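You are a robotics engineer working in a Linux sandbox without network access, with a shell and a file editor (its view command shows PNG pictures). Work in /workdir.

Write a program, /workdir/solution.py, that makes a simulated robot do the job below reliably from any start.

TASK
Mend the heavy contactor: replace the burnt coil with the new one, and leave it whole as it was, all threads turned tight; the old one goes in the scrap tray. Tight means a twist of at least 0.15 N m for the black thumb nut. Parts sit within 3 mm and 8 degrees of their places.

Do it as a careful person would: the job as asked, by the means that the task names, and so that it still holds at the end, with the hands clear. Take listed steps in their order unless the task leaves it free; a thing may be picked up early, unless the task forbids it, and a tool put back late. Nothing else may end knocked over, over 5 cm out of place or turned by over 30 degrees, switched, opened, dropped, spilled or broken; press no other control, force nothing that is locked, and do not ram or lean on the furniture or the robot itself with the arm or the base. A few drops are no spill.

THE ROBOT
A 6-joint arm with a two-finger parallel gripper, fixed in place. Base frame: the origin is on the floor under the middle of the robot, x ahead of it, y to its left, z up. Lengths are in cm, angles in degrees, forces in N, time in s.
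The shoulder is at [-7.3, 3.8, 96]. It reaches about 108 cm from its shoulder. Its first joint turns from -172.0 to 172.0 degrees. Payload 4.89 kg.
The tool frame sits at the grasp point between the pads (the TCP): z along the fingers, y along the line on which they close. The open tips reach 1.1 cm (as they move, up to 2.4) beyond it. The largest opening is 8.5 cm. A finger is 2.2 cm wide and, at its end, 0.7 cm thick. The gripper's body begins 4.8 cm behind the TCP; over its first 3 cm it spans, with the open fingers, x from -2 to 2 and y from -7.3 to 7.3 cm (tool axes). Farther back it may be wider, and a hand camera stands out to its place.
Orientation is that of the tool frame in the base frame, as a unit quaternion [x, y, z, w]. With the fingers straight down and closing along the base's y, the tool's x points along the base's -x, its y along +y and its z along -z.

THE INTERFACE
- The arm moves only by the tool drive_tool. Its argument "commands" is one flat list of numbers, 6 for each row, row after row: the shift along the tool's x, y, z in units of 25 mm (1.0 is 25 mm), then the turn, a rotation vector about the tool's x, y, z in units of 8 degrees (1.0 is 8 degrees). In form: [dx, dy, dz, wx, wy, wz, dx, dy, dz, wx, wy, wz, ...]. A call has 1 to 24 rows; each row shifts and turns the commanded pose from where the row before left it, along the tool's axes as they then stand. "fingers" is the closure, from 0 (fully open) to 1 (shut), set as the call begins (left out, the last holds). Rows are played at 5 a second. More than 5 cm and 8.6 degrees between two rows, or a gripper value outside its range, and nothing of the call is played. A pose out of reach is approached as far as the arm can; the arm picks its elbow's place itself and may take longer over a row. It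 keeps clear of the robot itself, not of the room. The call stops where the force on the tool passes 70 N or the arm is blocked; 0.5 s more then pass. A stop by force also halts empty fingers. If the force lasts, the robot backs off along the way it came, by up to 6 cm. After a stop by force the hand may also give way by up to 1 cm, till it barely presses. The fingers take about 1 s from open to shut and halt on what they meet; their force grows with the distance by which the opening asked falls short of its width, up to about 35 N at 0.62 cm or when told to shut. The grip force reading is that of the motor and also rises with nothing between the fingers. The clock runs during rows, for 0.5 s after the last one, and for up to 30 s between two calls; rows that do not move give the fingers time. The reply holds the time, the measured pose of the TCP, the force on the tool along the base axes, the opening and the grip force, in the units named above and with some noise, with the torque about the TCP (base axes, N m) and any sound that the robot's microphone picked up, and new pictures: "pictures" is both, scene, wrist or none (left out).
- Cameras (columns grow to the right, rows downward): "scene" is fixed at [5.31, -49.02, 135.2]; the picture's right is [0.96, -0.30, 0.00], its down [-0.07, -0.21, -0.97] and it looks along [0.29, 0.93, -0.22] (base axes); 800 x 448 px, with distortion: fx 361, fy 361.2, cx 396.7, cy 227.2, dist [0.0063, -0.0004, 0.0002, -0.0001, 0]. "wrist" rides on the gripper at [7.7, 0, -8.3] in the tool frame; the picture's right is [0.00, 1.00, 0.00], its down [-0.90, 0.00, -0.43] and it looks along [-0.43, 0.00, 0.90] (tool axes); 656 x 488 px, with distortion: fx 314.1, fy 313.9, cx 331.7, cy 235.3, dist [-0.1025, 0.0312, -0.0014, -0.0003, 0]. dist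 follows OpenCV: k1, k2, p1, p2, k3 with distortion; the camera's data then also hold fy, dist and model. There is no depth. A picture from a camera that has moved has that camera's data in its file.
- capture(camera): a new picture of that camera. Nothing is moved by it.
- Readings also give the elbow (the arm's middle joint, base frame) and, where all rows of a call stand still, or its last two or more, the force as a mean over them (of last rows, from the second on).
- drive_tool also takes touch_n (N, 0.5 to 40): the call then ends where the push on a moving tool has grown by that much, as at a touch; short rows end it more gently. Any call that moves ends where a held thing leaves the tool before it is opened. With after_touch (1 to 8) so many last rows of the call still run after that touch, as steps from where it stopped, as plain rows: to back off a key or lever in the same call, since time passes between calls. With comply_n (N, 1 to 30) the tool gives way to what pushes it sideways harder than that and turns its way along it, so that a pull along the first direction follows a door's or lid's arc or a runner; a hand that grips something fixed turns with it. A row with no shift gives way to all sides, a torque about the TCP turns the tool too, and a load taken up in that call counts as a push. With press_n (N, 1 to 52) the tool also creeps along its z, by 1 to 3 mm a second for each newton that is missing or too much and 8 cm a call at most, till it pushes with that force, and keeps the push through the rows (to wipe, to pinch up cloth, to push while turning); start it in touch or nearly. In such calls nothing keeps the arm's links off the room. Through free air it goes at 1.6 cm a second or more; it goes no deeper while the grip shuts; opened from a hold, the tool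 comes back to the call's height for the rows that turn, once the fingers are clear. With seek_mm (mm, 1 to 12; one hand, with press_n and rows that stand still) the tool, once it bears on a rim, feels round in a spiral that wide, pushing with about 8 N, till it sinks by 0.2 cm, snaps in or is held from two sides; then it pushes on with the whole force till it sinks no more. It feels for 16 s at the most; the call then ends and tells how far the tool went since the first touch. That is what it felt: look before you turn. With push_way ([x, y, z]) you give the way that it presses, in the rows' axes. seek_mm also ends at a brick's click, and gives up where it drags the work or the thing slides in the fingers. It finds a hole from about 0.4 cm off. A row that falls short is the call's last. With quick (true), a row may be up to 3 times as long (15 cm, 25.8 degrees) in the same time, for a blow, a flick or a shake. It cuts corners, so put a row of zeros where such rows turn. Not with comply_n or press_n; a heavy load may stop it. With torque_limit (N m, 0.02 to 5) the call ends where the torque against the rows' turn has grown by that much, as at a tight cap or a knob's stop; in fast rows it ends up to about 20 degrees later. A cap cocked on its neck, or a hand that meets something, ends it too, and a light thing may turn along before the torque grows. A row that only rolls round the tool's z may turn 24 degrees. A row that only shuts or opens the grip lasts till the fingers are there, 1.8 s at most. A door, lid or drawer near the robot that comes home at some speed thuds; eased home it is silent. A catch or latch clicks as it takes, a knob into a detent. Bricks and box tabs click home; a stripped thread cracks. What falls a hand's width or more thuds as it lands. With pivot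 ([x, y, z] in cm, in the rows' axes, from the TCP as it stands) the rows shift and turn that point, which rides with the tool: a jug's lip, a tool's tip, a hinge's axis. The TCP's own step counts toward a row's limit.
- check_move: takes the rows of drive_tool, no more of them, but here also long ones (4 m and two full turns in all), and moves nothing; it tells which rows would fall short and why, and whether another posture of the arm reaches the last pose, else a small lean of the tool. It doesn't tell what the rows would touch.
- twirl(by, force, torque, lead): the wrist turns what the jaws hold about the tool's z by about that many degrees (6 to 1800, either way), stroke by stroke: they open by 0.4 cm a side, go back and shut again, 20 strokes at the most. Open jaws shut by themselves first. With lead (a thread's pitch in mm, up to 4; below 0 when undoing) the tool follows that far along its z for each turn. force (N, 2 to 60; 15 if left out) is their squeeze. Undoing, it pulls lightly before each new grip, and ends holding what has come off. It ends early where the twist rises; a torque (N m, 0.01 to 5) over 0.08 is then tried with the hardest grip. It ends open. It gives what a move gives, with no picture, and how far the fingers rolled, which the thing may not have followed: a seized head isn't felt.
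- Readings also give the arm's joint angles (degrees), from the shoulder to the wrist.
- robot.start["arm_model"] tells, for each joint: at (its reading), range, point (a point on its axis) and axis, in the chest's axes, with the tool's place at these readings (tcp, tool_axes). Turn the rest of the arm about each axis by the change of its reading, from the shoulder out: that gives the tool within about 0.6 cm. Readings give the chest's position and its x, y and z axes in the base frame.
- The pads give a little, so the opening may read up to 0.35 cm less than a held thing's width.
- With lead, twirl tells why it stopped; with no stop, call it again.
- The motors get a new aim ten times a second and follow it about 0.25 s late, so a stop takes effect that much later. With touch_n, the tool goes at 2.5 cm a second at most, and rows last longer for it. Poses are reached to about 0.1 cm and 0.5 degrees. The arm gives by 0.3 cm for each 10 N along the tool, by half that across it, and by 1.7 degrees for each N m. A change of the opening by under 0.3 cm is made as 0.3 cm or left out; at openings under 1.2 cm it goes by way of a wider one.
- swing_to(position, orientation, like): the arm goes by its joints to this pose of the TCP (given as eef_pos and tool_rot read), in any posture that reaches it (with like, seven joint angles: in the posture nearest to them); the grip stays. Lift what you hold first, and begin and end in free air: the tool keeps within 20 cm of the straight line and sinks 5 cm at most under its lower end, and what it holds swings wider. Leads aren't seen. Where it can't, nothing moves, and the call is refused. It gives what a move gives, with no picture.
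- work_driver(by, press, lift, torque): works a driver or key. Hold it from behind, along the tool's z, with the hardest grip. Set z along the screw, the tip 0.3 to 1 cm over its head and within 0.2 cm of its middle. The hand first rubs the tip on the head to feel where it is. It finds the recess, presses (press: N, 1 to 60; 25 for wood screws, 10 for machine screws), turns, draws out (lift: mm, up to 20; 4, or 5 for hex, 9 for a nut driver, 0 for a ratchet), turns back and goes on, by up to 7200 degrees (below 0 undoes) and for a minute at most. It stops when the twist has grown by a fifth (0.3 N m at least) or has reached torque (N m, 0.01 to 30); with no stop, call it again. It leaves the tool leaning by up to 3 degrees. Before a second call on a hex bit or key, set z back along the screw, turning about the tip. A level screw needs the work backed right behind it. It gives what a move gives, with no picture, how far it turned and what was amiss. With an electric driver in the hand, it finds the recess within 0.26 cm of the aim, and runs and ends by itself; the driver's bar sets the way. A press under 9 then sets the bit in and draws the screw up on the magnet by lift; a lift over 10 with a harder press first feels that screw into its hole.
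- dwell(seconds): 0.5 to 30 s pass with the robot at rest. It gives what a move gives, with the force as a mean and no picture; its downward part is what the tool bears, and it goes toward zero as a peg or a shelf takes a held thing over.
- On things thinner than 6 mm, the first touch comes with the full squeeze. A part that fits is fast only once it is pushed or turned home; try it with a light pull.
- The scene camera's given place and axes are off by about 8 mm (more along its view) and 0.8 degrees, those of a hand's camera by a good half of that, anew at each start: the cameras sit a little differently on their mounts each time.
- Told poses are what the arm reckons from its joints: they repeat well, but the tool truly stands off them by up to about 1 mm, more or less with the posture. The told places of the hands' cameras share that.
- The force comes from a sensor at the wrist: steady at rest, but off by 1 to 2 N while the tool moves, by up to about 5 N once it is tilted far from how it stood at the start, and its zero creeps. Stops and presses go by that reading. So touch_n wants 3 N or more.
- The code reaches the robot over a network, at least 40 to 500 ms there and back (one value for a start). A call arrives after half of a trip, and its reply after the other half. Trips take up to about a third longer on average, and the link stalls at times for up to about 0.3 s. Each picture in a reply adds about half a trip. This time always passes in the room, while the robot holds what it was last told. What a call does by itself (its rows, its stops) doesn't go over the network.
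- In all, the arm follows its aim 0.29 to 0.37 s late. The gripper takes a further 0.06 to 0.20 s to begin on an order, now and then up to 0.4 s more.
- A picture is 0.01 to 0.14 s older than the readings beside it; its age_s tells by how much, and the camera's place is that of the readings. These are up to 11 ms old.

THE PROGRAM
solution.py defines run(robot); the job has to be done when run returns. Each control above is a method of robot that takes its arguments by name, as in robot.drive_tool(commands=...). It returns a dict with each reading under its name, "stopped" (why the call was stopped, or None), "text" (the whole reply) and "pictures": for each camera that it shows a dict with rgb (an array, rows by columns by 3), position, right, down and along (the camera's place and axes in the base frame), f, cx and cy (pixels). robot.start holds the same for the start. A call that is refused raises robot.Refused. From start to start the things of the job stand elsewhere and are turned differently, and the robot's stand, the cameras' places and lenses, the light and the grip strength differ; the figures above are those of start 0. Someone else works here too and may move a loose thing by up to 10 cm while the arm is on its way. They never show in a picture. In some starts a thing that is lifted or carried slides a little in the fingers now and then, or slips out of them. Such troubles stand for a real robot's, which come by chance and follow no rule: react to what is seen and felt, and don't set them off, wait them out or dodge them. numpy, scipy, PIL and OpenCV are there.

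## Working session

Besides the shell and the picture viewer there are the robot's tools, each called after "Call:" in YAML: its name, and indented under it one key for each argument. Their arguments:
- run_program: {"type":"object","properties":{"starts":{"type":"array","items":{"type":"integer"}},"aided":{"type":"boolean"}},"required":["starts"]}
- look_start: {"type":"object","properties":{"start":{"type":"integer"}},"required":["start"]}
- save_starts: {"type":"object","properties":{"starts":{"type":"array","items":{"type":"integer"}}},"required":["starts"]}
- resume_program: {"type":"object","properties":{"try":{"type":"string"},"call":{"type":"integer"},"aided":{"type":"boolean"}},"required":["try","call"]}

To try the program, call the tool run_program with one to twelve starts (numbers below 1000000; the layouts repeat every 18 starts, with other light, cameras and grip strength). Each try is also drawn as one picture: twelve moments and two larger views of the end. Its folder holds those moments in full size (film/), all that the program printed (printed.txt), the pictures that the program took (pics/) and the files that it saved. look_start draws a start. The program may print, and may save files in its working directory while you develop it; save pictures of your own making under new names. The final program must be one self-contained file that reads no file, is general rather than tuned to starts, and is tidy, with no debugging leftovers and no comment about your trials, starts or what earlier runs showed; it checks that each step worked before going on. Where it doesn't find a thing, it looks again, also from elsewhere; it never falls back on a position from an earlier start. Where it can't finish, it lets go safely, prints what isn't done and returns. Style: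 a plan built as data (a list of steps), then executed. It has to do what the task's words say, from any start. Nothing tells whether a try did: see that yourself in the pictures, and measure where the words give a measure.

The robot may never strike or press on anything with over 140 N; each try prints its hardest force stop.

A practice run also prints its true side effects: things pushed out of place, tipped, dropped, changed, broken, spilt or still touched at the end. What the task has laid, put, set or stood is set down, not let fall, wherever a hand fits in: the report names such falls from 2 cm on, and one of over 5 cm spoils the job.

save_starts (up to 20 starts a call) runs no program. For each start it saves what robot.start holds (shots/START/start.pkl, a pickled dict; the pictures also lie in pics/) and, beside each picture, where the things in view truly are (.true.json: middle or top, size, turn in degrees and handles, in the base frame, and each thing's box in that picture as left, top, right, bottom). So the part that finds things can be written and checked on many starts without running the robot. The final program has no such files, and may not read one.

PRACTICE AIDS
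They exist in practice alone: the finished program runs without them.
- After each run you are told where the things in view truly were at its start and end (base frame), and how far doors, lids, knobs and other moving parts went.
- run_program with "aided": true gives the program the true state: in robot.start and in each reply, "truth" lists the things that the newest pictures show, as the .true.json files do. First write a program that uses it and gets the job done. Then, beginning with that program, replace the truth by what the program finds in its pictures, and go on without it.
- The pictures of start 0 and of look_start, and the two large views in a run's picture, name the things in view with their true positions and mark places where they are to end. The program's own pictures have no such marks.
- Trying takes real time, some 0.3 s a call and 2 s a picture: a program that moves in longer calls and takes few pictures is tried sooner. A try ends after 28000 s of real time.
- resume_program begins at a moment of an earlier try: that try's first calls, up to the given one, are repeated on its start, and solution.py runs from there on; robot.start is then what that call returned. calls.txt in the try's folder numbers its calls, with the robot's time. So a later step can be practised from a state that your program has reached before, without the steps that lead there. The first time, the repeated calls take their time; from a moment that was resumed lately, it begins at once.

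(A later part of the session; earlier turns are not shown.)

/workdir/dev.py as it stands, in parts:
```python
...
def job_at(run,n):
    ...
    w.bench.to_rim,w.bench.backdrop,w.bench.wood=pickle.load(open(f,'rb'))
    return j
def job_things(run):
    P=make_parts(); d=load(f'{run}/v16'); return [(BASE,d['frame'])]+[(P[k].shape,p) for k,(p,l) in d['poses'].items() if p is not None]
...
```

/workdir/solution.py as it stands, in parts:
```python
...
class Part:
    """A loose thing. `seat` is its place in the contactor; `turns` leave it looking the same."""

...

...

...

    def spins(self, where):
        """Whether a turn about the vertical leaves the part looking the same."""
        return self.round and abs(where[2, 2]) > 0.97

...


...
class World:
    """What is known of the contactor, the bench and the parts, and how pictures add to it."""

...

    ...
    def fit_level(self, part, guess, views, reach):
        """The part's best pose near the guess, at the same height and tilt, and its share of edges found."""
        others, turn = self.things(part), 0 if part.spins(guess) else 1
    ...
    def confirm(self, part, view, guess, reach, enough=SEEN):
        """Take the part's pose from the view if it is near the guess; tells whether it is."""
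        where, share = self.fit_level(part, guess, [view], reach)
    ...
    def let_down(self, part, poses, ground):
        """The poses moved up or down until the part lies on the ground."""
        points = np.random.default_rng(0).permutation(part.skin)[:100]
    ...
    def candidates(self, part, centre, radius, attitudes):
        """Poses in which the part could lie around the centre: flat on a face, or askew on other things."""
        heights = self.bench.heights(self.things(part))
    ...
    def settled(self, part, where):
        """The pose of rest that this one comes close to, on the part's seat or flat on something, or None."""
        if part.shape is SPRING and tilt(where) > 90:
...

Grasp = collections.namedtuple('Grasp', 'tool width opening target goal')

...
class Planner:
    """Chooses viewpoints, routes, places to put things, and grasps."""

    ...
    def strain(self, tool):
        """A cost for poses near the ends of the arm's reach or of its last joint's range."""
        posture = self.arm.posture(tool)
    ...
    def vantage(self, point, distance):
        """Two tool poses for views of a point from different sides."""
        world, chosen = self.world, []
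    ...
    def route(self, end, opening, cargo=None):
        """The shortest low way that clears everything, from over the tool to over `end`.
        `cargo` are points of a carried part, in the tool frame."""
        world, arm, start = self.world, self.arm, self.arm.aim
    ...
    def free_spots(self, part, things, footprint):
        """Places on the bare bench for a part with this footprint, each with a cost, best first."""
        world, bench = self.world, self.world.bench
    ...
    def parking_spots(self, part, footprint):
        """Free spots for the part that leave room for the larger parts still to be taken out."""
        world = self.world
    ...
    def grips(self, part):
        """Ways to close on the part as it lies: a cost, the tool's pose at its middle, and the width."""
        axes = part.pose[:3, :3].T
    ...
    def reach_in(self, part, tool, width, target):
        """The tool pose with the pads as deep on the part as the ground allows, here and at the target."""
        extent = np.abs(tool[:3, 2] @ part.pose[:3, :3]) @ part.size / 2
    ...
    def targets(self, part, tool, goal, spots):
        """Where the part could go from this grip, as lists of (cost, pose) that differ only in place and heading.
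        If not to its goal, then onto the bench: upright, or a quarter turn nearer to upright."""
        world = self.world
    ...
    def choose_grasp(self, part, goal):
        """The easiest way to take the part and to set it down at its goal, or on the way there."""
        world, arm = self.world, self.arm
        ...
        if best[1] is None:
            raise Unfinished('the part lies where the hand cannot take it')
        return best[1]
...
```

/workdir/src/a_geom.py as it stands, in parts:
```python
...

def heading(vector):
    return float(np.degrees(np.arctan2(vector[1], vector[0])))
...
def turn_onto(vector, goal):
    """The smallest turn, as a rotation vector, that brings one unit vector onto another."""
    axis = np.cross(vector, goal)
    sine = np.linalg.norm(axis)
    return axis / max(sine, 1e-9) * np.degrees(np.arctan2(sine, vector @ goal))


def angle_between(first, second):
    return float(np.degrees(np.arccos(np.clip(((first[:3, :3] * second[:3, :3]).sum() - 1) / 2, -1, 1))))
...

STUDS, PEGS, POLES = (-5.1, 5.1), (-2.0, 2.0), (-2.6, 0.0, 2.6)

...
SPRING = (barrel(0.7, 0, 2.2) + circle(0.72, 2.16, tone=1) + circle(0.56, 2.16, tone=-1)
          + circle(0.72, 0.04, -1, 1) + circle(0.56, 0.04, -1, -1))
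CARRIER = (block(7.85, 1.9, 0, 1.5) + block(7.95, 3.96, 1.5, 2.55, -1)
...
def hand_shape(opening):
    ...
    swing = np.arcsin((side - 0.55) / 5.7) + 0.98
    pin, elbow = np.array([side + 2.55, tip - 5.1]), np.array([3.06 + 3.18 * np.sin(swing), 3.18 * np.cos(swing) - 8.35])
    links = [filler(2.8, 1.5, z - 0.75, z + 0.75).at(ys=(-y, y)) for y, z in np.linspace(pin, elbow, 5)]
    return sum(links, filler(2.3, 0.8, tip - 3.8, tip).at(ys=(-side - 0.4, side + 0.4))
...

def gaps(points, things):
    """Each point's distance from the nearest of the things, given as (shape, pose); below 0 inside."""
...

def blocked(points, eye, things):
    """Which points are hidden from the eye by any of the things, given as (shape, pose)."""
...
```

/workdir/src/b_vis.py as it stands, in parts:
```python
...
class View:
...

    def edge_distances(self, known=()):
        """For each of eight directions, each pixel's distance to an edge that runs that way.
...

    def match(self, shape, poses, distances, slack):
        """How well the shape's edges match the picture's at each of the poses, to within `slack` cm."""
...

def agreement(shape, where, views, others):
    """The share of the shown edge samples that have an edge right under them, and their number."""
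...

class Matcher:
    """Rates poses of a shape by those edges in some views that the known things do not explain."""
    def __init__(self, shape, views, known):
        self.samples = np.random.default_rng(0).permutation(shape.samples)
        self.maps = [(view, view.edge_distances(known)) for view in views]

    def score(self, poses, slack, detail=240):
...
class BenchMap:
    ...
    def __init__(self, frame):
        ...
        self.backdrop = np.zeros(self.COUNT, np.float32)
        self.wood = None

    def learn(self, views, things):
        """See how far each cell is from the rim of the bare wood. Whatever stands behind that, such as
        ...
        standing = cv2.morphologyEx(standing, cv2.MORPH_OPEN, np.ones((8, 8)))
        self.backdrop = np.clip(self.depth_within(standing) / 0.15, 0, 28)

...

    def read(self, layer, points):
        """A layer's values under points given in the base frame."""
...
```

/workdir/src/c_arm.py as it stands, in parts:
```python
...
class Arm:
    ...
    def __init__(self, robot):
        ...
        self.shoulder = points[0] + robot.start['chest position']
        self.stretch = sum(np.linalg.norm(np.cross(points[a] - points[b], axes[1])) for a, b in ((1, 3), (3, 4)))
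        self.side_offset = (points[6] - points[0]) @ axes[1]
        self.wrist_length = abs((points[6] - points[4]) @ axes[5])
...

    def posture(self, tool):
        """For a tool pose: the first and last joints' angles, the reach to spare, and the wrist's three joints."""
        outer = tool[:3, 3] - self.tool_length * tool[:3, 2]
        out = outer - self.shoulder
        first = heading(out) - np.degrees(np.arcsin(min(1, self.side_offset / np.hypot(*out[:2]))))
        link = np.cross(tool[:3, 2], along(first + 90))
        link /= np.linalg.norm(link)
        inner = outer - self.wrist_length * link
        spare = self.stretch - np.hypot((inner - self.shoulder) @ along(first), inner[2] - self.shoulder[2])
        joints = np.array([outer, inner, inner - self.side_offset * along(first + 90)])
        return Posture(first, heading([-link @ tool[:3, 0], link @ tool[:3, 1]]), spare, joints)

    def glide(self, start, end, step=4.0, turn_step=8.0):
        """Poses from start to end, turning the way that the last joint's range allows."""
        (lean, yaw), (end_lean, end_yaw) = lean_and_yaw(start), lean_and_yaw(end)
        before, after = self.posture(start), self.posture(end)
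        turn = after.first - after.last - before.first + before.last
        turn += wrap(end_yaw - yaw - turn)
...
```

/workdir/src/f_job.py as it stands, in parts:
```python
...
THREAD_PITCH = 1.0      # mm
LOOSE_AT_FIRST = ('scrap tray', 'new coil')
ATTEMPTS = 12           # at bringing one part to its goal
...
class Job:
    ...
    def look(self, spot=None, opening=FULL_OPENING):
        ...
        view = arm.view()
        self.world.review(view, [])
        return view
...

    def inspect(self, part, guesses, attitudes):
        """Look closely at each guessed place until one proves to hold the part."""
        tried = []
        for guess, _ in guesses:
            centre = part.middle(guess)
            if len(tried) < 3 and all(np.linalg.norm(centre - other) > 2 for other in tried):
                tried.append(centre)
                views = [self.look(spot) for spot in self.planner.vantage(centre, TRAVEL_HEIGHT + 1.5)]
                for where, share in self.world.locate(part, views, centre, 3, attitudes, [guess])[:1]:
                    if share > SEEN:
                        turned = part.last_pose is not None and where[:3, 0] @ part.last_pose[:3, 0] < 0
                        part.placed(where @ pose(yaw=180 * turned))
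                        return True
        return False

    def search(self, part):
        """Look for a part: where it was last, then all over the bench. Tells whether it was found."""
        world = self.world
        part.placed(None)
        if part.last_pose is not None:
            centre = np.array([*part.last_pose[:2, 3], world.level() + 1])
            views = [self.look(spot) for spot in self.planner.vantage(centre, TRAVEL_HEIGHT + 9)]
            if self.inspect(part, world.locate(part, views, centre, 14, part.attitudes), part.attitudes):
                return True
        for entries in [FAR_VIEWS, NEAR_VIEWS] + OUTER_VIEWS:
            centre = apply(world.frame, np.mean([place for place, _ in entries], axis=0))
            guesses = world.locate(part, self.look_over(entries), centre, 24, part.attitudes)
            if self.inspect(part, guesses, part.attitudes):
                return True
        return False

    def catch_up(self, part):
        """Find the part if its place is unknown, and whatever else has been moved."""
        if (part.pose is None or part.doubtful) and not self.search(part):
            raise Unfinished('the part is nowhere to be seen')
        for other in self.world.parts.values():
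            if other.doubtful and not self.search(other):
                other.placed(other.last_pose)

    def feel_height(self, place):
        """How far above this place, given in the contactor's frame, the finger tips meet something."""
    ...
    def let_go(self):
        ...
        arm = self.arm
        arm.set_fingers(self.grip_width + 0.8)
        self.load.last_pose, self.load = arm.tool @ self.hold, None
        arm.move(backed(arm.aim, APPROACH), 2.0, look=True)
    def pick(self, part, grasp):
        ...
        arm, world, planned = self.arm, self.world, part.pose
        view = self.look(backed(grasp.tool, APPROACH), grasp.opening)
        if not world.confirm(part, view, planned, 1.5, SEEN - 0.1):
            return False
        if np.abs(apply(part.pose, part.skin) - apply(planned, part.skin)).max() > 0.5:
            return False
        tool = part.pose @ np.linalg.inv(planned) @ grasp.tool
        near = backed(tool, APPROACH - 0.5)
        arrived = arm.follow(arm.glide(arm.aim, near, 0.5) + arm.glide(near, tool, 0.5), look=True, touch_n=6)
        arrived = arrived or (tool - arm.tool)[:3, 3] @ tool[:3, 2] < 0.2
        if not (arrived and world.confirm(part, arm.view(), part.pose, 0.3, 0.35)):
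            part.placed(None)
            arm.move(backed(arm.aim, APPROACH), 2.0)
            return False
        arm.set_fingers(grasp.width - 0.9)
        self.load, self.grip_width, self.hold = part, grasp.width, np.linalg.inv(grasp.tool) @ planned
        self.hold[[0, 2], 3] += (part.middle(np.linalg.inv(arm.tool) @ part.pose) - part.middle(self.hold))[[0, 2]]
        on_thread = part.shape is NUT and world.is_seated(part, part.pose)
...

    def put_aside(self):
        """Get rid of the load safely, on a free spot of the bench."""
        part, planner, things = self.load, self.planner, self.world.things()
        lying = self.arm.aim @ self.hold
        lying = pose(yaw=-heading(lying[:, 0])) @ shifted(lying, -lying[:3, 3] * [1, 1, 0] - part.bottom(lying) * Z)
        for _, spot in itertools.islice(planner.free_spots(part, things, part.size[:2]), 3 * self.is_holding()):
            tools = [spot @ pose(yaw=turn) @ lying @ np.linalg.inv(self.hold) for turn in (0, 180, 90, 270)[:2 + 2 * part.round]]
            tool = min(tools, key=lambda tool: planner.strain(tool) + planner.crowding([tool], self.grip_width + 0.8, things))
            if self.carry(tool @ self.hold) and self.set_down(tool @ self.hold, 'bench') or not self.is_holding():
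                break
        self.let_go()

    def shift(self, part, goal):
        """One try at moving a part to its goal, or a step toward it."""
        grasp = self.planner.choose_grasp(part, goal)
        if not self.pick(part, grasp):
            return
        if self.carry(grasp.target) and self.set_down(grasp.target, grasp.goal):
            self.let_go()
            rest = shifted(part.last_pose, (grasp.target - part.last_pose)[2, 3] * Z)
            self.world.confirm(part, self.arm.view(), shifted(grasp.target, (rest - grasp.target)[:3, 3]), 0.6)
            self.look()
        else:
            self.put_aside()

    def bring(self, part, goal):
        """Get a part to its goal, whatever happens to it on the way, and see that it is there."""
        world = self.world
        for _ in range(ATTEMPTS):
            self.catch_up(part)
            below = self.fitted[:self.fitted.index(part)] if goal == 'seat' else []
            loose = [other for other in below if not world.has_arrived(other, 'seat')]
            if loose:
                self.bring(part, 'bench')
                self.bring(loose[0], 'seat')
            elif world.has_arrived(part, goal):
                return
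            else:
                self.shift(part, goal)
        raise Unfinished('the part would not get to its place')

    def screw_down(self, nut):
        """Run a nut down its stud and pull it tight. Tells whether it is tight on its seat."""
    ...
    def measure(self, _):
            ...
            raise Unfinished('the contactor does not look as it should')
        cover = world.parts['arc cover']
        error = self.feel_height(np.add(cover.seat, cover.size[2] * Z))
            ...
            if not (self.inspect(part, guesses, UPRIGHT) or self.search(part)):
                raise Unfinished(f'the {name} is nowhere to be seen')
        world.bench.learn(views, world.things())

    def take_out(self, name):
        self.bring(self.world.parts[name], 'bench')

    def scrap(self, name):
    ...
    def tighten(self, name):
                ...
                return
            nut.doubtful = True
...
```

View /workdir/v.png

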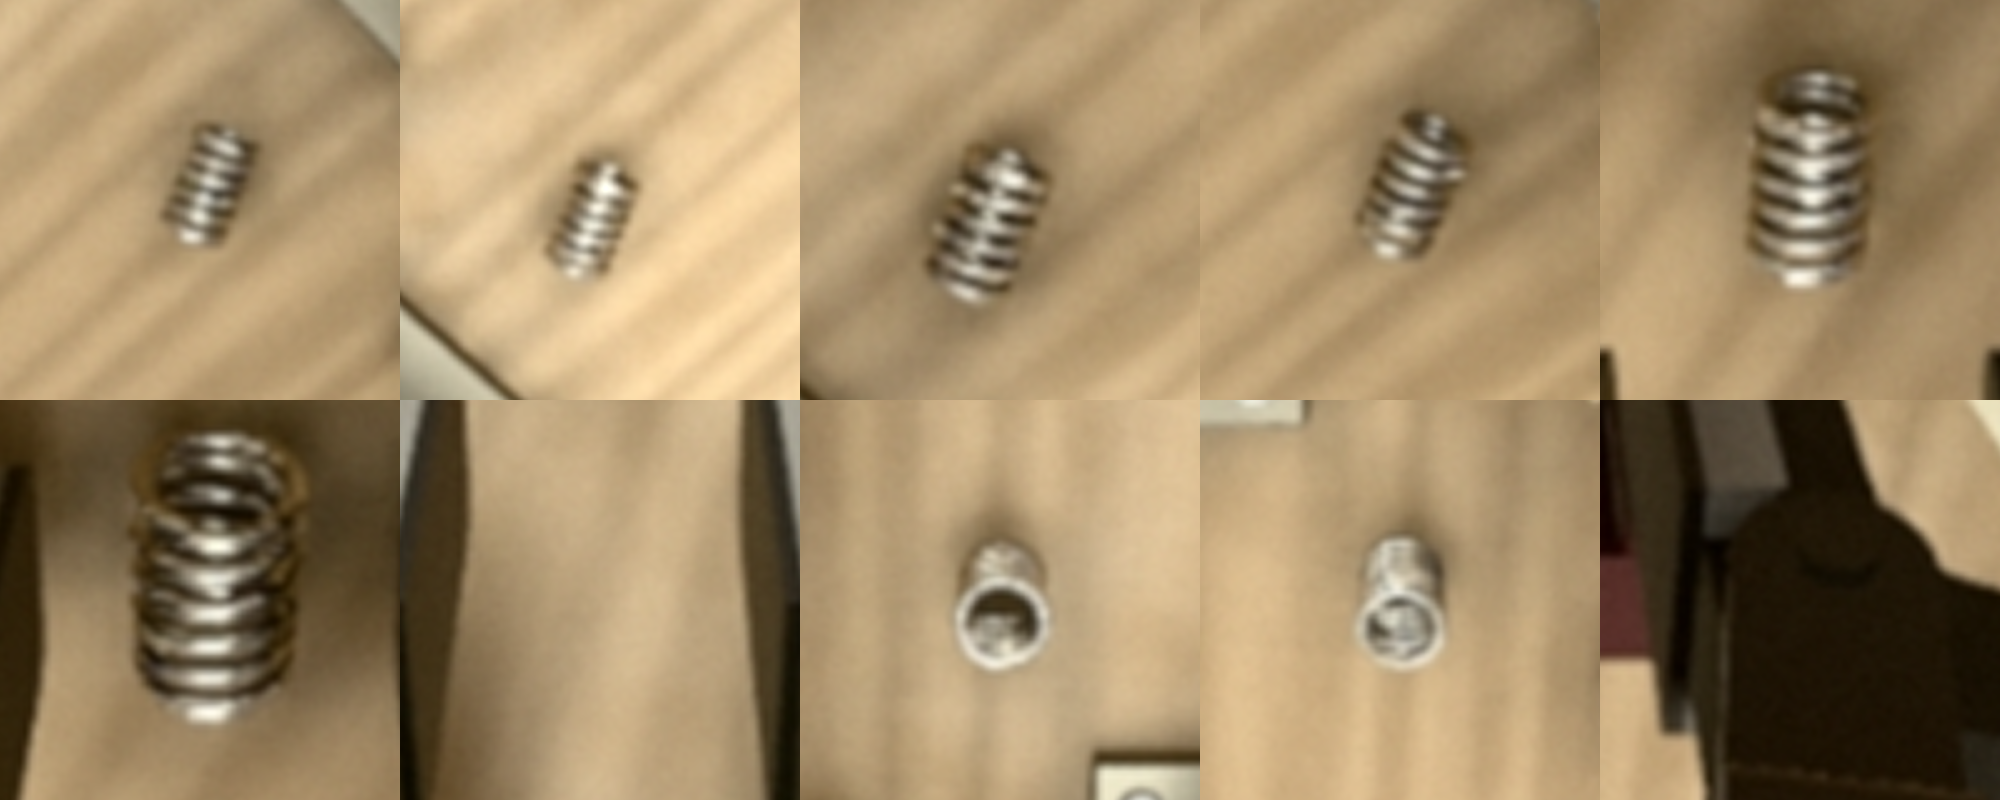

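```bash
cd /workdir && cp -r src old/src_v2 && python3 - <<'E'
def sub(f,old,new,n=1):
    s=open(f).read(); assert old in s,(f,old); open(f,'w').write(s.replace(old,new) if n==0 else s.replace(old,new,n))
def between(f,a,b,new):
    s=open(f).read(); i=s.index(a); j=s.index(b,i); open(f,'w').write(s[:i]+new+s[j:])
A,B,C,D,E_,F=['src/'+x+'.py' for x in ('a_geom','b_vis','c_arm','d_world','e_plan','f_job')]
# geometry
sub(A,'''STUDS, PEGS, POLES''','''def ribs(radius, heights):
    """Rings round a barrel. Their short normals make them count only where they are seen square on."""
    return Shape(samples=[[*(radius * along(a) + z * Z), *along(a + 90), *along(a) / 4, *along(a) / 4, 0, False]
                          for a, z in grid(range(0, 360, 20), heights)])


STUDS, PEGS, POLES''')
sub(A,"          + circle(0.72, 0.04, -1, 1) + circle(0.56, 0.04, -1, -1))","          + circle(0.72, 0.04, -1, 1) + circle(0.56, 0.04, -1, -1) + ribs(0.72, np.linspace(0.2, 2.0, 10)))")
sub(A,'''    pin, elbow = np.array([side + 2.55, tip - 5.1]), np.array([3.06 + 3.18 * np.sin(swing), 3.18 * np.cos(swing) - 8.35])
''','''    pin, elbow = (side + 2.55, tip - 5.1), (3.06 + 3.18 * np.sin(swing), 3.18 * np.cos(swing) - 8.35)
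''')
between(A,"def gaps(","def blocked(",'''def gaps(points, things, limit=5.0):
    """Each point's distance, up to the limit, from the things, given as (shape, pose); below 0 inside."""
    gap = np.full(len(points), limit)
    for shape, where in things:
        local, (middles, halves) = apply(np.linalg.inv(where), points), np.hsplit(shape.boxes, 2)
        near = np.flatnonzero((np.abs(local) < (np.abs(middles) + halves).max(0) + limit).all(1))
        beyond = np.abs(local[near, None] - middles) - halves
        distance = np.linalg.norm(np.maximum(beyond, 0), axis=2) + np.minimum(beyond.max(2), 0)
        gap[near] = np.minimum(gap[near], distance.min(1))
    return gap


''')
# vision
between(B,"    def edge_distances(","    def match(",'''    def unexplained(self, known):
        """A mask of the pixels that lie on no edge of the known things."""
        mask = np.ones((self.height, self.width), np.uint8)
        for shape, where in known:
            index = self.shown(shape, where, [thing for thing in known if thing[1] is not where])
            ends = shape.place[index] + np.multiply.outer([-EDGE_STEP, EDGE_STEP], shape.way[index])
            cv2.polylines(mask, np.int32(self.project(apply(where, ends)) + 0.5).swapaxes(0, 1).copy(), False, 0, 2)
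        return mask

    def edge_distances(self, mask):
        """For each of eight directions, each pixel's distance to an edge within the mask that runs that way."""
        scale = 100 / np.sqrt(self.rgb.mean(2, keepdims=True) + 30)
        gx, gy = (cv2.Sobel(self.rgb, cv2.CV_32F, *order, scale=0.125) * scale for order in ((1, 0), (0, 1)))
        angle = np.arctan2(2 * (gx * gy).sum(2), (gx * gx - gy * gy).sum(2)) / 2
        strength = np.sqrt((gx * gx + gy * gy).sum(2))
        slopes = np.int16(strength * np.cos(angle)), np.int16(strength * np.sin(angle))
        edges = cv2.Canny(*slopes, 110, 170, L2gradient=True) * cv2.erode(mask, np.ones((3, 3))) > 0
        runs = [edges & (np.abs(wrap(np.degrees(angle) - 22.5 * i, 180)) < 22) for i in range(8)]
        return np.array([cv2.distanceTransform(np.uint8(~run), cv2.DIST_L2, 3) for run in runs])

''')
between(B,"def agreement(","class Matcher",'''def agreement(shape, where, views, others, masks=()):
    """The share of the shown edge samples that have an edge right under them, and their number.
    Where a view comes with a mask, only the samples within it count."""
    hits = []
    for view, mask in itertools.zip_longest(views, masks):
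        index, edge, inward, weight = view.find_edges(shape, where, others, 2)
        pixels = view.project(apply(where, shape.place[index]))
        hit = np.minimum(2 * weight, 1) * np.exp(-(((pixels - edge) * inward).sum(1) / 1.3) ** 4)
        hits.append(hit if mask is None else hit[mask[tuple(np.int32(pixels + 0.5).T[::-1])] > 0])
    hits = np.concatenate(hits)
    return hits.sum() / max(len(hits), 1), len(hits)


''')
sub(B,"        self.maps = [(view, view.edge_distances(known)) for view in views]\n","        self.masks = [view.unexplained(known) for view in views]\n        self.maps = [(view, view.edge_distances(mask)) for view, mask in zip(views, self.masks)]\n")
sub(B,"self.backdrop = np.clip(self.depth_within(standing) / 0.15, 0, 28)","self.backdrop = np.clip(3 * self.depth_within(standing), 0, 28)")
sub(B,"    def read(self, layer, points):",'''    def grown(self, layer, radius):
        """How high the middle of a ball of this radius lies when the ball rests on the layer."""
        steps = []
        for angle in np.radians([0, 22.5, 45, 67.5]):
            size = 2 * int(radius * np.sin(angle + np.pi / 8) / self.CELL) + 1
            disc = cv2.getStructuringElement(cv2.MORPH_ELLIPSE, (size, size))
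            steps.append(cv2.dilate(layer, disc) + radius * np.cos(angle))
        return np.max(steps, axis=0)

    def read(self, layer, points):''')
# arm
sub(C,'''        self.stretch = sum(np.linalg.norm(np.cross(points[a] - points[b], axes[1])) for a, b in ((1, 3), (3, 4)))
''','''        self.upper_arm, self.forearm = np.linalg.norm(np.cross(points[[1, 3]] - points[[3, 4]], axes[1]), axis=1)
        self.stretch = self.upper_arm + self.forearm
''')
between(C,"    def posture(","    def glide(",'''    def posture(self, tool):
        """For a tool pose: the first and last joints' angles, the reach to spare, and the places of the
        wrist's three joints and the elbow."""
        outer = tool[:3, 3] - self.tool_length * tool[:3, 2]
        out = outer - self.shoulder
        first = heading(out) - np.degrees(np.arcsin(min(1, self.side_offset / np.hypot(*out[:2]))))
        side = along(first + 90)
        link = unit(cross(tool[:3, 2], side))
        inner = outer - self.wrist_length * link
        end = inner - self.side_offset * side
        reach, way = np.linalg.norm(end - self.shoulder), unit(end - self.shoulder)
        ahead = (reach ** 2 + self.upper_arm ** 2 - self.forearm ** 2) / (2 * reach)
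        elbow = self.shoulder + ahead * way + np.sqrt(max(0, self.upper_arm ** 2 - ahead ** 2)) * cross(way, side)
        last = heading([-link @ tool[:3, 0], link @ tool[:3, 1]])
        return Posture(first, last, self.stretch - reach, np.array([outer, inner, end, elbow]))

''')
sub(C,"unit(cross(","unit(np.cross("); sub(C,"* cross(way","* np.cross(way")
sub(A,"def heading(vector):","def unit(vector):\n    return vector / max(np.linalg.norm(vector), 1e-9)\n\n\ndef heading(vector):")
between(A,"    axis = np.cross(vector, goal)","def angle_between",'''    axis = np.cross(vector, goal)
    return unit(axis) * np.degrees(np.arctan2(np.linalg.norm(axis), vector @ goal))


''')
E
cat > src/d_world.py <<'E'
# ------------------------------------------------------------------------------------------- parts

NUT_START = 0.6         # how far above its seat a nut rests on the start of the thread
TRAY_FLOOR = 0.4
SEEN = 0.5              # share of a model's edges that shows a part to be where it is expected
FOUND = 0.62            # rating that shows a part to be where it was not expected

# Ways in which a part can lie on the bench, as (pitch, roll).
UPRIGHT = [(0, 0)]
ANY_FACE = UPRIGHT + [(0, 180), (0, 90), (0, -90), (90, 0), (-90, 0)]

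# Colours, as ranges of shade and of blueness; both are logarithms of ratios to the bench's wood.
BLACK = [(-9, -0.6), (-1.1, 9)]
BROWN = [(-9, -0.5), (-9, -0.12)]
PALE = [(-2.2, 9), (-0.25, 9)]
SHINY = [(-9, 9), (-0.7, 9)]


class Part:
    """A loose thing. `seat` is its place in the contactor; `turns` leave it looking the same."""

    def __init__(self, shape, size, colour, seat, turns, attitudes):
        self.shape, self.size, self.colour, self.seat = shape, np.array(size), np.array(colour), seat
        self.turns, self.attitudes = turns, attitudes
        self.round = len(turns) > 2
        self.skin = shape.skin(0.7)
        self.pose = self.last_pose = self.first_pose = None
        self.doubt = None       # a view that should have shown the part but did not
        self.fallen = False

    def middle(self, where):
        return apply(where, self.size[2] / 2 * Z)

    def bottom(self, where):
        return apply(where, self.skin)[:, 2].min()

    def spins(self, where):
        """Whether a turn about the vertical leaves the part looking the same."""
        return self.round and abs(where[2, 2]) > 0.97

    def overturned(self, where):
        return where @ pose(self.size[2] * Z, roll=180)

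    def placed(self, where):
        self.pose, self.doubt = where, None
        self.last_pose = self.last_pose if where is None else where


def make_parts():
    any_turn, half_turn = range(0, 360, 45), (0, 180)
    coil = [(0, 0, 1.8), half_turn, ANY_FACE + [(0, 163)]]
    parts = {
        'arc cover': Part(COVER, (12, 3, 1.4), PALE, (0, 0, 9.4), [0], ANY_FACE),
        'terminal head': Part(HEAD, (12, 5.6, 2.4), PALE, (0, 0, 7), [0], ANY_FACE),
        'magnet carrier': Part(CARRIER, (8, 4, 2.8), BLACK, (0, 0, 5.4), [0], ANY_FACE + [(0, 55)]),
        'burnt coil': Part(COIL, (5.8, 4.6, 2.8), BROWN, *coil),
        'new coil': Part(COIL, (5.8, 4.6, 2.8), PALE, *coil),
        'scrap tray': Part(TRAY, (12, 10, 2.6), BROWN, None, half_turn, UPRIGHT),
    }
    for side, stud, peg in zip(('left', 'right'), STUDS, PEGS):
        parts[f'{side} nut'] = Part(NUT, (2.4, 2.4, 1.4), BLACK, (stud, 0, 10.8), any_turn, ANY_FACE[:4])
        parts[f'{side} spring'] = Part(SPRING, (1.5, 1.5, 2.2), SHINY, (peg, 0, 4.6), any_turn, UPRIGHT + [(0, 90)])
    return dict(sorted(parts.items(), key=lambda item: -item[1].size.prod()))


class World:
    """What is known of the contactor, the bench and the parts, and how pictures add to it."""

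    def __init__(self):
        self.parts = make_parts()
        self.tray = self.parts['scrap tray']
        self.frame = self.bench = None
        self.survey = None      # views from before anything was touched, and the things in them

    def things(self, *but):
        placed = [part for part in self.parts.values() if part.pose is not None and part not in but]
        return [(BASE, self.frame)] + [(part.shape, part.pose) for part in placed]

    def level(self):
        return self.frame[2, 3]

    def yaw(self):
        return heading(self.frame[:, 0])

    def over(self, place, yaw):
        return self.frame @ pointing_down(place, yaw)

    def seat(self, part):
        return self.frame @ pose(part.seat)

    def is_seated(self, part, where):
        if part.seat is None or where is None:
            return False
        error = np.linalg.inv(self.seat(part)) @ where
        rise = 0.25 + (NUT_START if part.shape is NUT else 0)
        return (np.hypot(*error[:2, 3]) < 0.3 and -0.3 < error[2, 3] < rise and tilt(error) < 6
                and (part.round or abs(wrap(heading(error[:, 0]), 180)) < 6))

    def has_arrived(self, part, goal):
        if goal == 'seat' or part.pose is None:
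            return self.is_seated(part, part.pose)
        height, skin = part.bottom(part.pose) - self.level(), apply(part.pose, part.skin)
        if goal == 'tray':
            inside = np.abs(apply(np.linalg.inv(self.tray.pose), skin)[:, :2]) < self.tray.size[:2] / 2
            return inside.all() and height < TRAY_FLOOR + 0.4 and tilt(part.pose) < 8
        return tilt(part.pose) < 5 and height < 0.25 and gaps(skin, self.things(part)).min() > 0.9

    # ---- checking parts where they are expected

    def is_missing(self, part, view):
        """Whether the view should show the part but does not."""
        if view is None or part.pose is None or np.linalg.norm(part.pose[:3, 3] - view.eye()) > 36:
            return False
        share, count = agreement(part.shape, part.pose, [view], self.things(part))
        return share < 0.25 and count > 0.6 * view.facing(part.shape, part.pose).sum()

    def review(self, view):
        for part in self.parts.values():
            if self.is_missing(part, view):
                part.doubt = view

    def fit_level(self, part, guess, view, reach):
        """The part's best pose near the guess, at the same height and tilt, and its share of edges found."""
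        others, turn = self.things(part), 0 if part.spins(guess) else 1
        poses = nudged(guess, grid(span(reach, 0.15), span(reach, 0.15), [0], [0], [0], span(turn * 6 * reach, 2)))
        fits = [refine(part.shape, start, [view], others, [0.3, 0.3, 0, 0, 0, 2 * turn], (4, 2.5, 1.5))
                for start in [guess] + Matcher(part.shape, [view], others).best(poses, 0.15)]
        fits = [fit for fit in fits if np.linalg.norm((fit - guess)[:3, 3]) < 1.5 * reach + 0.1] or [guess]
        return max(((fit, agreement(part.shape, fit, [view], others)[0]) for fit in fits), key=lambda pair: pair[1])

    def confirm(self, part, view, guess, reach):
        """Take the part's pose from the view if it is near the guess; tells whether it is."""
        where, share = self.fit_level(part, guess, view, reach)
        part.placed(where if share > SEEN else None)
        return share > SEEN

    # ---- finding parts that could be anywhere

    def let_down(self, part, poses, ground):
        """The poses moved up or down until the part lies on the ground."""
        points = np.random.default_rng(0).permutation(part.skin)[:100]
        points = np.vstack([points, part.shape.skin(99)[:40]])
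        poses[:, 2, 3] += np.concatenate([self.bench.lift_needed(ground, apply(stack, points))
                                          for stack in np.array_split(poses, len(poses) // 2000 + 1)])
        return poses

    def candidates(self, part, centre, radius, attitudes):
        """Poses in which the part could lie around the centre: flat on a face, or askew on other things."""
        heights = self.bench.heights(self.things(part))
        ground = cv2.morphologyEx(heights, cv2.MORPH_OPEN, np.ones((3, 3)))
        cells = apply(self.frame, self.bench.cells)
        wanted = np.linalg.norm((cells - centre)[:, :2], axis=1) < radius
        cells = cells[wanted & (part.round | (self.bench.cells % 1 == 0).all(1))]
        turned = []
        for pitch, roll in attitudes:
            period = 360 if roll % 90 or part.shape is NUT else 180
            yaws = [0] if part.spins(pose(pitch=pitch, roll=roll)) else np.arange(0, period, 15 if part.round else 7.5)
            turned += [pose(yaw=yaw, pitch=pitch, roll=roll) for yaw in yaws]
        poses = np.tile(turned, (len(cells), 1, 1))
        poses[:, :3, 3] = np.repeat(cells, len(turned), axis=0) - poses[:, :3, 2] * part.size[2] / 2
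        poses = [self.let_down(part, poses, ground)]
        cells = cells[self.bench.read(cv2.dilate(heights, np.ones((2 * int(part.size[0]) + 1,) * 2)), cells) > 0]
        if len(attitudes) > 1 and len(cells):
            random, count = np.random.default_rng(0), int(np.clip(60 * len(cells), 8000, 20000))
            for layer, spread in itertools.product((ground, heights), (15, 90)):
                places = random.choice(cells, count) + random.uniform(-0.5, 0.5, (count, 3))
                changes = np.hstack([places, random.normal(0, spread, (count, 3)) * [1, 1, 1.5]])
                poses.append(self.let_down(part, nudged(pose(yaw=self.yaw()), changes), layer))
        return np.concatenate(poses)

    def flattened(self, part, where):
        """The pose of rest that this one comes close to, on the part's seat or flat on something, or None."""
        if part.shape is SPRING and tilt(where) > 90:
            where = part.overturned(where)
        up = where[2, :3]
        upward = unit(up * [1, 1, 0]) if part.round and abs(up[2]) < 0.7 else np.sign(up) * (abs(up) == abs(up).max())
        turn = turn_onto(where[:3, :3] @ upward, Z)
        flat = nudged(where, [0, 0, 0, *turn])
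        flat = shifted(flat, part.middle(where) - part.middle(flat))
        levels = [0, TRAY_FLOOR, 0.8] + ([part.seat[2]] if part.seat else [])
        drop = min((part.bottom(flat) - self.level() - level for level in levels), key=abs)
        return shifted(flat, -drop * Z) if np.linalg.norm(turn) < 2 + 36 / part.size[0] and abs(drop) < 0.4 else None

    def is_at_rest(self, part, where):
        """Whether the part's middle lies over the places at which it touches the bench or other things."""
        skin = apply(where, part.skin)
        touches = skin[(skin[:, 2] < self.level() + 0.2) | (gaps(skin, self.things(part)) < 0.25), :2]
        hull = cv2.convexHull(np.float32(touches)) if len(touches) else None
        return hull is not None and cv2.pointPolygonTest(hull, part.middle(where)[:2].tolist(), True) > -0.15

    def has_its_colour(self, part, where, views):
        skin, things = apply(where, part.skin), self.things(part) + [(part.shape, where)]
        colours = np.vstack([view.colours(skin)[view.sees(skin, things)] for view in views]) - self.bench.wood
        if len(colours) < 5:
            return False
        colour = np.array([np.percentile(colours[:, 1], 25), np.median(colours[:, 2] - colours[:, 0])])
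        return (part.colour[:, 0] < colour).all() and (colour < part.colour[:, 1]).all()

    def rating(self, part, where, views, masks):
        """How sure it is that the part lies at this pose, and on how many edge samples that rests."""
        others, middle = self.things(part), part.middle(where)
        share, count = agreement(part.shape, where, views, others, masks)
        twins = [part.middle(other) for shape, other in others if shape is part.shape]
        if (share < 0.3 or count < 15 * len(views) or part.bottom(where) < self.level() - 0.3
                or any(np.linalg.norm(twin - middle) < 0.8 * part.size.min() for twin in twins)):
            return 0, count
        share -= 0.3 * (not self.has_its_colour(part, where, views)) + 0.15 * (not self.is_at_rest(part, where))
        if self.is_seated(part, where):
            return share + 0.1, count
        if self.survey and np.linalg.norm(middle - part.middle(part.first_pose)) > 2:
            share -= max(0, agreement(part.shape, where, *self.survey)[0] - 0.35)
        return share, count

    def locate(self, part, views, centre, radius, attitudes, hints=()):
        """The likeliest poses of the part around the centre, each with its rating, best first."""
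        others = self.things(part)
        matcher = Matcher(part.shape, views, others)
        starts = matcher.best(self.candidates(part, centre, radius, attitudes), 0.3 if part.round else 0.5, 24)
        starts = matcher.best(matcher.improve(starts, part.size[0]), 0.14, 6) + starts[:3] + list(hints)
        if len(attitudes) > 1:
            starts += [part.overturned(start) for start in starts[:2] + list(hints)]
        if part.last_pose is not None:
            starts += [part.last_pose, self.seat(part)] if part.seat else [part.last_pose]
        rated = []
        for start in starts:
            fits = [refine(part.shape, start, views, others, [0.3] * 3 + [5] * 3, (4, 2.5, 1.5))]
            for flat in (self.flattened(part, fits[0]), self.flattened(part, start)):
                if flat is not None and len(fits) == 1:
                    freedom = [0.3, 0.3, 0, 0, 0, 0 if part.spins(flat) else 2]
                    fits.append(refine(part.shape, flat, views, others, freedom, (3, 1.5)))
            for fit, bonus in zip(fits, (0, 0.08)):
                rating, count = self.rating(part, fit, views, matcher.masks)
                rated.append(((rating + bonus - 0.3) * np.sqrt(count), fit, rating + bonus))
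        return [(fit, rating) for _, fit, rating in sorted(rated, key=lambda entry: -entry[0]) if rating > 0.4]


E
cat > src/e_plan.py <<'E'
# ---------------------------------------------------------------------------------------- planning

TRAVEL_HEIGHT = 14.0    # of the empty hand over the bench, clear of the studs
CARRY_HEIGHT = 4.0      # of a carried part over the bench, clear of other loose parts
APPROACH = 5.5          # distance from which the hand looks at a part before it takes it
ARM_RADIUS = 7.5        # of the wrist's joints and the forearm, with some room to spare
FORBIDDEN = 100.0       # cost of what cannot be done

Grasp = collections.namedtuple('Grasp', 'tool width opening target goal')


def backed(tool, distance):
    return tool @ pose(-distance * Z)


def lean_cost(tool):
    lean = 180 - tilt(tool)
    return 0.06 * lean + 0.001 * lean ** 2


def quarter_turns(part, up):
    """How many quarter turns in the hand bring the part upright; `up` is the vertical in its own frame."""
    if abs(up[2]) > 0.8:
        return 0 if up[2] > 0 else 2
    return 2 if part.size[0] > FULL_OPENING - 1 and abs(up[1]) > abs(up[0]) else 1


class Planner:
    """Chooses viewpoints, routes, places to put things, and grasps."""

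    def __init__(self, world, arm):
        self.world, self.arm = world, arm
        self.failed = []        # tool poses at which a part could not be taken

    # ---- what the arm can do

    def strain(self, *tools):
        """A cost for poses near the ends of the arm's reach or of its last joint's range."""
        postures = [self.arm.posture(tool) for tool in tools]
        spare, last = min(posture.spare for posture in postures), max(abs(posture.last) for posture in postures)
        return max(0, 3 - spare) + FORBIDDEN * (spare < 0.6 or last > 168)

    def within_reach(self, tool, spare=1.5):
        while self.arm.posture(tool).spare < spare:
            tool = shifted(tool, -0.5 * unit((tool[:3, 3] - self.arm.shoulder) * [1, 1, 0]))
        return tool

    def arm_points(self, tool):
        """Points along the wrist and the outer half of the forearm."""
        joints = self.arm.posture(tool).joints
        between = [joints[i] + share * (joints[i + 1] - joints[i])
                   for i, shares in enumerate([(0, 0.5), (0, 0.5), (0, 0.15, 0.3, 0.45)]) for share in shares]
        return np.array(between)

    def crowding(self, tools, opening, things):
        """A cost for how near the hand, at these poses, and the arm, at the first one, come to the things."""
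        bench, (points, room) = self.world.bench, hand_points(round(float(opening), 1))
        hand, arm = np.vstack(apply(np.array(tools), points)), self.arm_points(tools[0])
        gap = np.minimum(gaps(hand, things), hand[:, 2] - self.world.level() + 0.1)
        arm_gap = np.minimum(gaps(arm, things, 2 * ARM_RADIUS), arm[:, 2] - self.world.level()).min() - ARM_RADIUS
        behind = max(0, bench.lift_needed(bench.grown_backdrop(0), hand),
                     bench.lift_needed(bench.grown_backdrop(ARM_RADIUS - 2), arm))
        return (15 * max(0, (np.tile(room, len(tools)) - gap).max()) + 3 * max(0, 1.5 - arm_gap) + 5 * behind
                + FORBIDDEN * (min(gap.min(), arm_gap) < 0))

    def vantage(self, point, distance):
        """Two tool poses for views of a point from different sides."""
        world, chosen = self.world, []
        height = max(point[2] + distance - 6, world.level() + distance)
        poses = [self.within_reach(pointing_down([*point[:2], height] + back * along(yaw), yaw))
                 for back in (0, -4) for yaw in world.yaw() + np.arange(0, 360, 45)]

        def cost(tool):
            eye = apply(tool, CAMERA_PLACE)
            hidden = blocked(point + grid((-1, 1), (-1, 1), [0.5]), eye, world.things()).mean()
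            alike = sum(np.exp(-np.linalg.norm(eye - apply(other, CAMERA_PLACE)) / 6) for other in chosen)
            return (self.strain(tool) + self.crowding([tool], FULL_OPENING, world.things()) + 9 * alike + 4 * hidden
                    - 0.3 * tool[:3, 0] @ self.arm.aim[:3, 0])

        for _ in range(2):
            chosen.append(poses.pop(np.argmin([cost(tool) for tool in poses])))
        return chosen

    def route(self, end, opening, cargo=None):
        """The shortest low way that clears everything, from over the tool to over `end`.
        `cargo` are points of a carried part, in the tool frame."""
        world, bench, arm, start = self.world, self.world.bench, self.arm, self.arm.aim
        heights = bench.heights(world.things())
        under_arm = np.maximum(bench.grown(heights, ARM_RADIUS + 1), bench.grown_backdrop(ARM_RADIUS - 2))
        under_hand = np.maximum(cv2.dilate(heights, np.ones((5, 5))), bench.grown_backdrop(0)) + 1.4
        under_hand = np.maximum(under_hand, TRAVEL_HEIGHT if cargo is None else CARRY_HEIGHT)
        points = hand_points(round(float(opening), 1))[0]
        points = points if cargo is None else np.vstack([points, cargo])
        across = (end - start)[:3, 3]
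        detours = [[], [shifted(start, across)], [shifted(end, -across)]]
        detours += [[shifted(tool, 7 * along(world.yaw() + angle))]
                    for tool in (start, end) for angle in range(0, 360, 90)]
        routes = []
        for stops in detours:
            legs = zip([start, *stops], [*stops, end])
            tools = np.array([start] + [tool for a, b in legs for tool in arm.glide(a, b, 0.75, 2.7)])
            need = bench.lift_needed(under_hand, apply(tools, points))
            arms = np.array([self.arm_points(tool) for tool in tools[::2]])
            need[::2] = np.maximum(need[::2], bench.lift_needed(under_arm, arms))
            need[[0, -1]] = np.maximum(need[[0, -1]], 0)
            index = np.arange(len(need))
            need = (tools[:, 2, 3] + need - 1.1 * np.abs(index - index[:, None])).max(1)
            tools[:, 2, 3] = np.minimum(np.maximum.accumulate(need), np.maximum.accumulate(need[::-1])[::-1])
            over = tools[:, 2, 3] - world.level()
            routes.append((over.sum() + over.max() ** 2 + 30 * self.strain(*tools[::4]), list(tools)))
        tools = [self.within_reach(tool, 0.5) for tool in min(routes, key=lambda route: route[0])[1]]
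        return thinned(tools, 4.0 if cargo is None else 2.9)

    # ---- where to put things

    def free_spots(self, part, things, footprint):
        """Places on the bare bench for a part with this footprint, each with a cost, best first."""
        world, bench = self.world, self.world.bench
        room = bench.depth_within(bench.heights(things) == 0)
        places = np.pad(bench.cells[(bench.cells % 1 == 0).all(1) & (bench.to_rim.ravel() > 1)], ((0, 0), (0, 3)))
        turns = [0] if footprint[0] == footprint[1] else [0, 90, -90]
        spots = np.concatenate([world.frame @ nudged(pose(yaw=turn), places) for turn in turns])
        outline = apply(spots, filler(*footprint, 0, 0).skin(1.0))
        to_things, to_rim = (bench.read(layer, outline).min(1) for layer in (room, bench.to_rim))
        radius = np.linalg.norm((spots[:, :3, 3] - self.arm.shoulder)[:, :2], axis=1)
        wanted = 3 if tilt(part.last_pose) < 20 else 5
        cost = (1.5 * np.maximum(0, wanted - to_things) ** 2 + 0.15 * np.maximum(0, 6 + 3 * part.round - to_rim) ** 2
                + 0.15 * np.linalg.norm(spots[:, :2, 3] - part.last_pose[:2, 3], axis=1)
                + 0.5 * np.maximum(0, radius - self.arm.stretch)
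                + 1.5 * (np.abs(spots[:, :3, 0] @ world.frame[:3, 0]) < 0.5))
        cost[(to_things < 1.5) | (to_rim < 1.0)] = np.inf
        grips = [pointing_down((tip_reach(part.size[1]) + 0.3) * Z, turn) for turn in (0, 180, 90, 270)]
        for index in np.argsort(cost):
            hands = (spots[index] @ grip for grip in grips[:4 if part.round else 2] if np.isfinite(cost[index]))
            if any(self.strain(hand) + self.crowding([hand], part.size[1] + 1.6, things) < 1 for hand in hands):
                yield cost[index], spots[index]
                cost[np.abs(spots - spots[index]).max((1, 2)) < wanted - 0.5] = np.inf

    def parking_spots(self, part, footprint):
        """Free spots for the part that leave room for the larger parts still to be taken out."""
        world = self.world
        things = world.things(part)
        for other in world.parts.values():
            larger = other.size[:2].prod() > part.size[:2].prod()
            if larger and other.shape is not COIL and world.is_seated(other, other.pose):
                for _, spot in itertools.islice(self.free_spots(other, things, other.size[:2]), 1):
                    things.append((other.shape, spot))
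        return (list(itertools.islice(self.free_spots(part, things, footprint), 6))
                or list(itertools.islice(self.free_spots(part, world.things(part), footprint), 6)))

    def targets(self, part, tool, goal, spots):
        """Where the part could go from this grip, as lists of (cost, pose) that differ only in place and heading.
        If not to its goal, then onto the bench: upright, or a quarter turn nearer to upright."""
        world = self.world
        if goal == 'seat':
            seat = shifted(world.seat(part), (NUT_START if part.shape is NUT else 0) * Z)
            yield goal, [(0, seat @ pose(yaw=turn)) for turn in part.turns]
        if goal == 'tray':
            floor = shifted(world.tray.pose, TRAY_FLOOR * Z)
            yield goal, [(0.1 * (turn % 180 > 0), floor @ pose(yaw=turn)) for turn in range(0, 360, 45)]
        extra = 0 if goal == 'bench' else 15
        turns = part.turns if tilt(part.pose) < 20 or part.round else (0, 180)
        yield 'bench', [(extra + cost, spot @ pose(yaw=turn)) for cost, spot in spots(*part.size[:2]) for turn in turns]
        if tilt(part.pose) > 20:
            across = tool[:3, 1] @ part.pose[:3, :3]
            if abs(across[2]) < 0.5:
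                ups = [unit(np.cross(across, Z)), unit(np.cross(Z, across)), -Z]
            else:
                ups = [unit(part.pose[2, :3] * [1, 1, 0])] if part.round else [X, -X, Y, -Y]
            for up in ups:
                lying = nudged(np.eye(4), [0, 0, 0, *turn_onto(up + 1e-6 * X, Z)])
                lying = shifted(lying, -part.middle(lying) * [1, 1, 0] - part.bottom(lying) * Z)
                width = round(2 * np.linalg.norm(apply(lying, part.skin)[:, :2], axis=1).max())
                yield 'bench', [(extra + 22 * quarter_turns(part, up) + cost, spot @ pose(yaw=turn) @ lying)
                                for cost, spot in spots(width, width) for turn in range(0, 360, 45)]

    def outlook(self, part, where, things):
        """A cost for how hard it will be to give the part its next quarter turn from this pose."""
        left = quarter_turns(part, where[2, :3])
        if left == 0:
            return 0
        ways = [heading(where[:3, :3] @ side) for side in ([Z] if left == 1 else [X, -X])]
        hands = [backed(pointing_down(part.middle(where) + 0.5 * Z, way + turn, pitch), 2.3)
                 for way in ways for turn, pitch in ((180, 32), (0, -56))]
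        return min(25, *(self.strain(hand, backed(hand, APPROACH)) + self.crowding([hand], 6, things) for hand in hands))

    # ---- how to take things

    def closing_lines(self, part):
        """The lines along which the fingers can close on the part, each with a cost and the part's width."""
        axes = part.pose[:3, :3].T
        if not part.round:
            return [(3 * (i != 1), axes[i], part.size[i]) for i in range(3) if part.size[i] < FULL_OPENING - 1]
        if abs(axes[2, 2]) < 0.85:
            return [(0, unit(np.cross(axes[2], Z)), part.size[0]), (3, axes[2], part.size[2])]
        return [(0.2 * (turn > 0), unit(np.cross(axes[2], along(self.world.yaw() + turn))), part.size[0])
                for turn in (0, 45, 90, 135)]

    def grips(self, part):
        """Ways to close on the part as it lies: a cost, the tool's pose at its middle, and the width."""
        for (cost, line, width), sign, pitch in itertools.product(self.closing_lines(part), (1, -1), span(64, 8)):
            if abs(line[2]) < 0.85:
                across = sign * line
                ahead = unit(np.cross(across, -Z))
                tool = pose(part.middle(part.pose))
                tool[:3, :3] = np.array([ahead, across, np.cross(ahead, across)]).T
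                tool = tool @ pose(pitch=-pitch)
                yield cost + lean_cost(tool), tool, width

    def reach_in(self, part, tool, width, target):
        """The tool pose with the pads as deep on the part as the ground allows, here and at the target."""
        extent = np.abs(tool[:3, 2] @ part.pose[:3, :3]) @ part.size / 2
        tool = backed(tool, tip_reach(width) - min(extent - 0.25, 1.0))
        corners = grid((-1.15, 1.15), (-width / 2 - 0.8, width / 2 + 0.8), [tip_reach(width)])
        for where in (part.pose, target):
            carry = where @ np.linalg.inv(part.pose)
            up = carry[2, :3] - tool[:3, 1] * (carry[2, :3] @ tool[:3, 1])
            floor = part.bottom(where) + (0.25 if tilt(part.pose) < 10 else 0.12)
            tool = shifted(tool, max(0, floor - apply(carry @ tool, corners)[:, 2].min()) * up / max(up @ up, 0.3))
        return tool

    def entering(self, part, tool, width):
        """The cost of getting the open hand round the part and of lifting it, and the opening for that."""
        hover, choices = backed(tool, APPROACH), []
        for play, cost in ((1.6, 0), (0.7, 1)):
            opening = min(width + play, FULL_OPENING)
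            poses = [tool, backed(tool, 2.5), hover, shifted(tool, 3 * Z)]
            cost += self.crowding(poses, opening, self.world.things(part))
            own = self.crowding([tool, hover, shifted(hover, 4 * Z)], opening, [(part.shape, part.pose)])
            choices.append((cost + FORBIDDEN * (own >= FORBIDDEN), opening))
        cost, opening = min(choices)
        tried = sum(np.linalg.norm((tool - other)[:3, 3]) < 1.5 and angle_between(tool, other) < 20
                    for other in self.failed)
        return cost + 10 * tried + self.strain(tool, hover), opening

    def leaving(self, part, release, width):
        """The cost of letting go of the part and of drawing the hand back."""
        poses = [release, backed(release, 2.5), backed(release, APPROACH), shifted(release, 4 * Z)]
        return self.strain(*poses) + self.crowding(poses, min(width + 0.8, FULL_OPENING), self.world.things(part))

    def choose_grasp(self, part, goal):
        """The easiest way to take the part and to set it down at its goal, or on the way there."""
        arm, lowest, best = self.arm, 1.5 * FORBIDDEN, None

        @functools.lru_cache(None)
        def spots(*footprint):
            found = self.parking_spots(part, footprint)
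            return [(cost - found[0][0], spot) for cost, spot in found]

        for grip_cost, grip, width in sorted(self.grips(part), key=lambda entry: entry[0]):
            for aim, targets in self.targets(part, grip, goal, spots):
                if not targets or grip_cost + targets[0][0] >= lowest:
                    continue
                tool = self.reach_in(part, grip, width, targets[0][1])
                hold = np.linalg.inv(tool) @ part.pose
                releases = [target @ np.linalg.inv(hold) for _, target in targets]
                shortfall = max(0, part.middle(hold)[2] - tip_reach(width) + 0.2)
                cost = grip_cost + lean_cost(releases[0]) + 10 * shortfall
                if cost + targets[0][0] >= lowest or 180 - tilt(releases[0]) > (4 if aim == 'seat' else 68):
                    continue
                entering, opening = self.entering(part, tool, width)
                cost += entering + 0.002 * abs(arm.posture(tool).last - arm.posture(arm.aim).last)
                for (extra, target), release in zip(targets, releases if entering < FORBIDDEN else []):
                    total = cost + extra + 0.012 * abs(arm.posture(release).last - arm.posture(tool).last)
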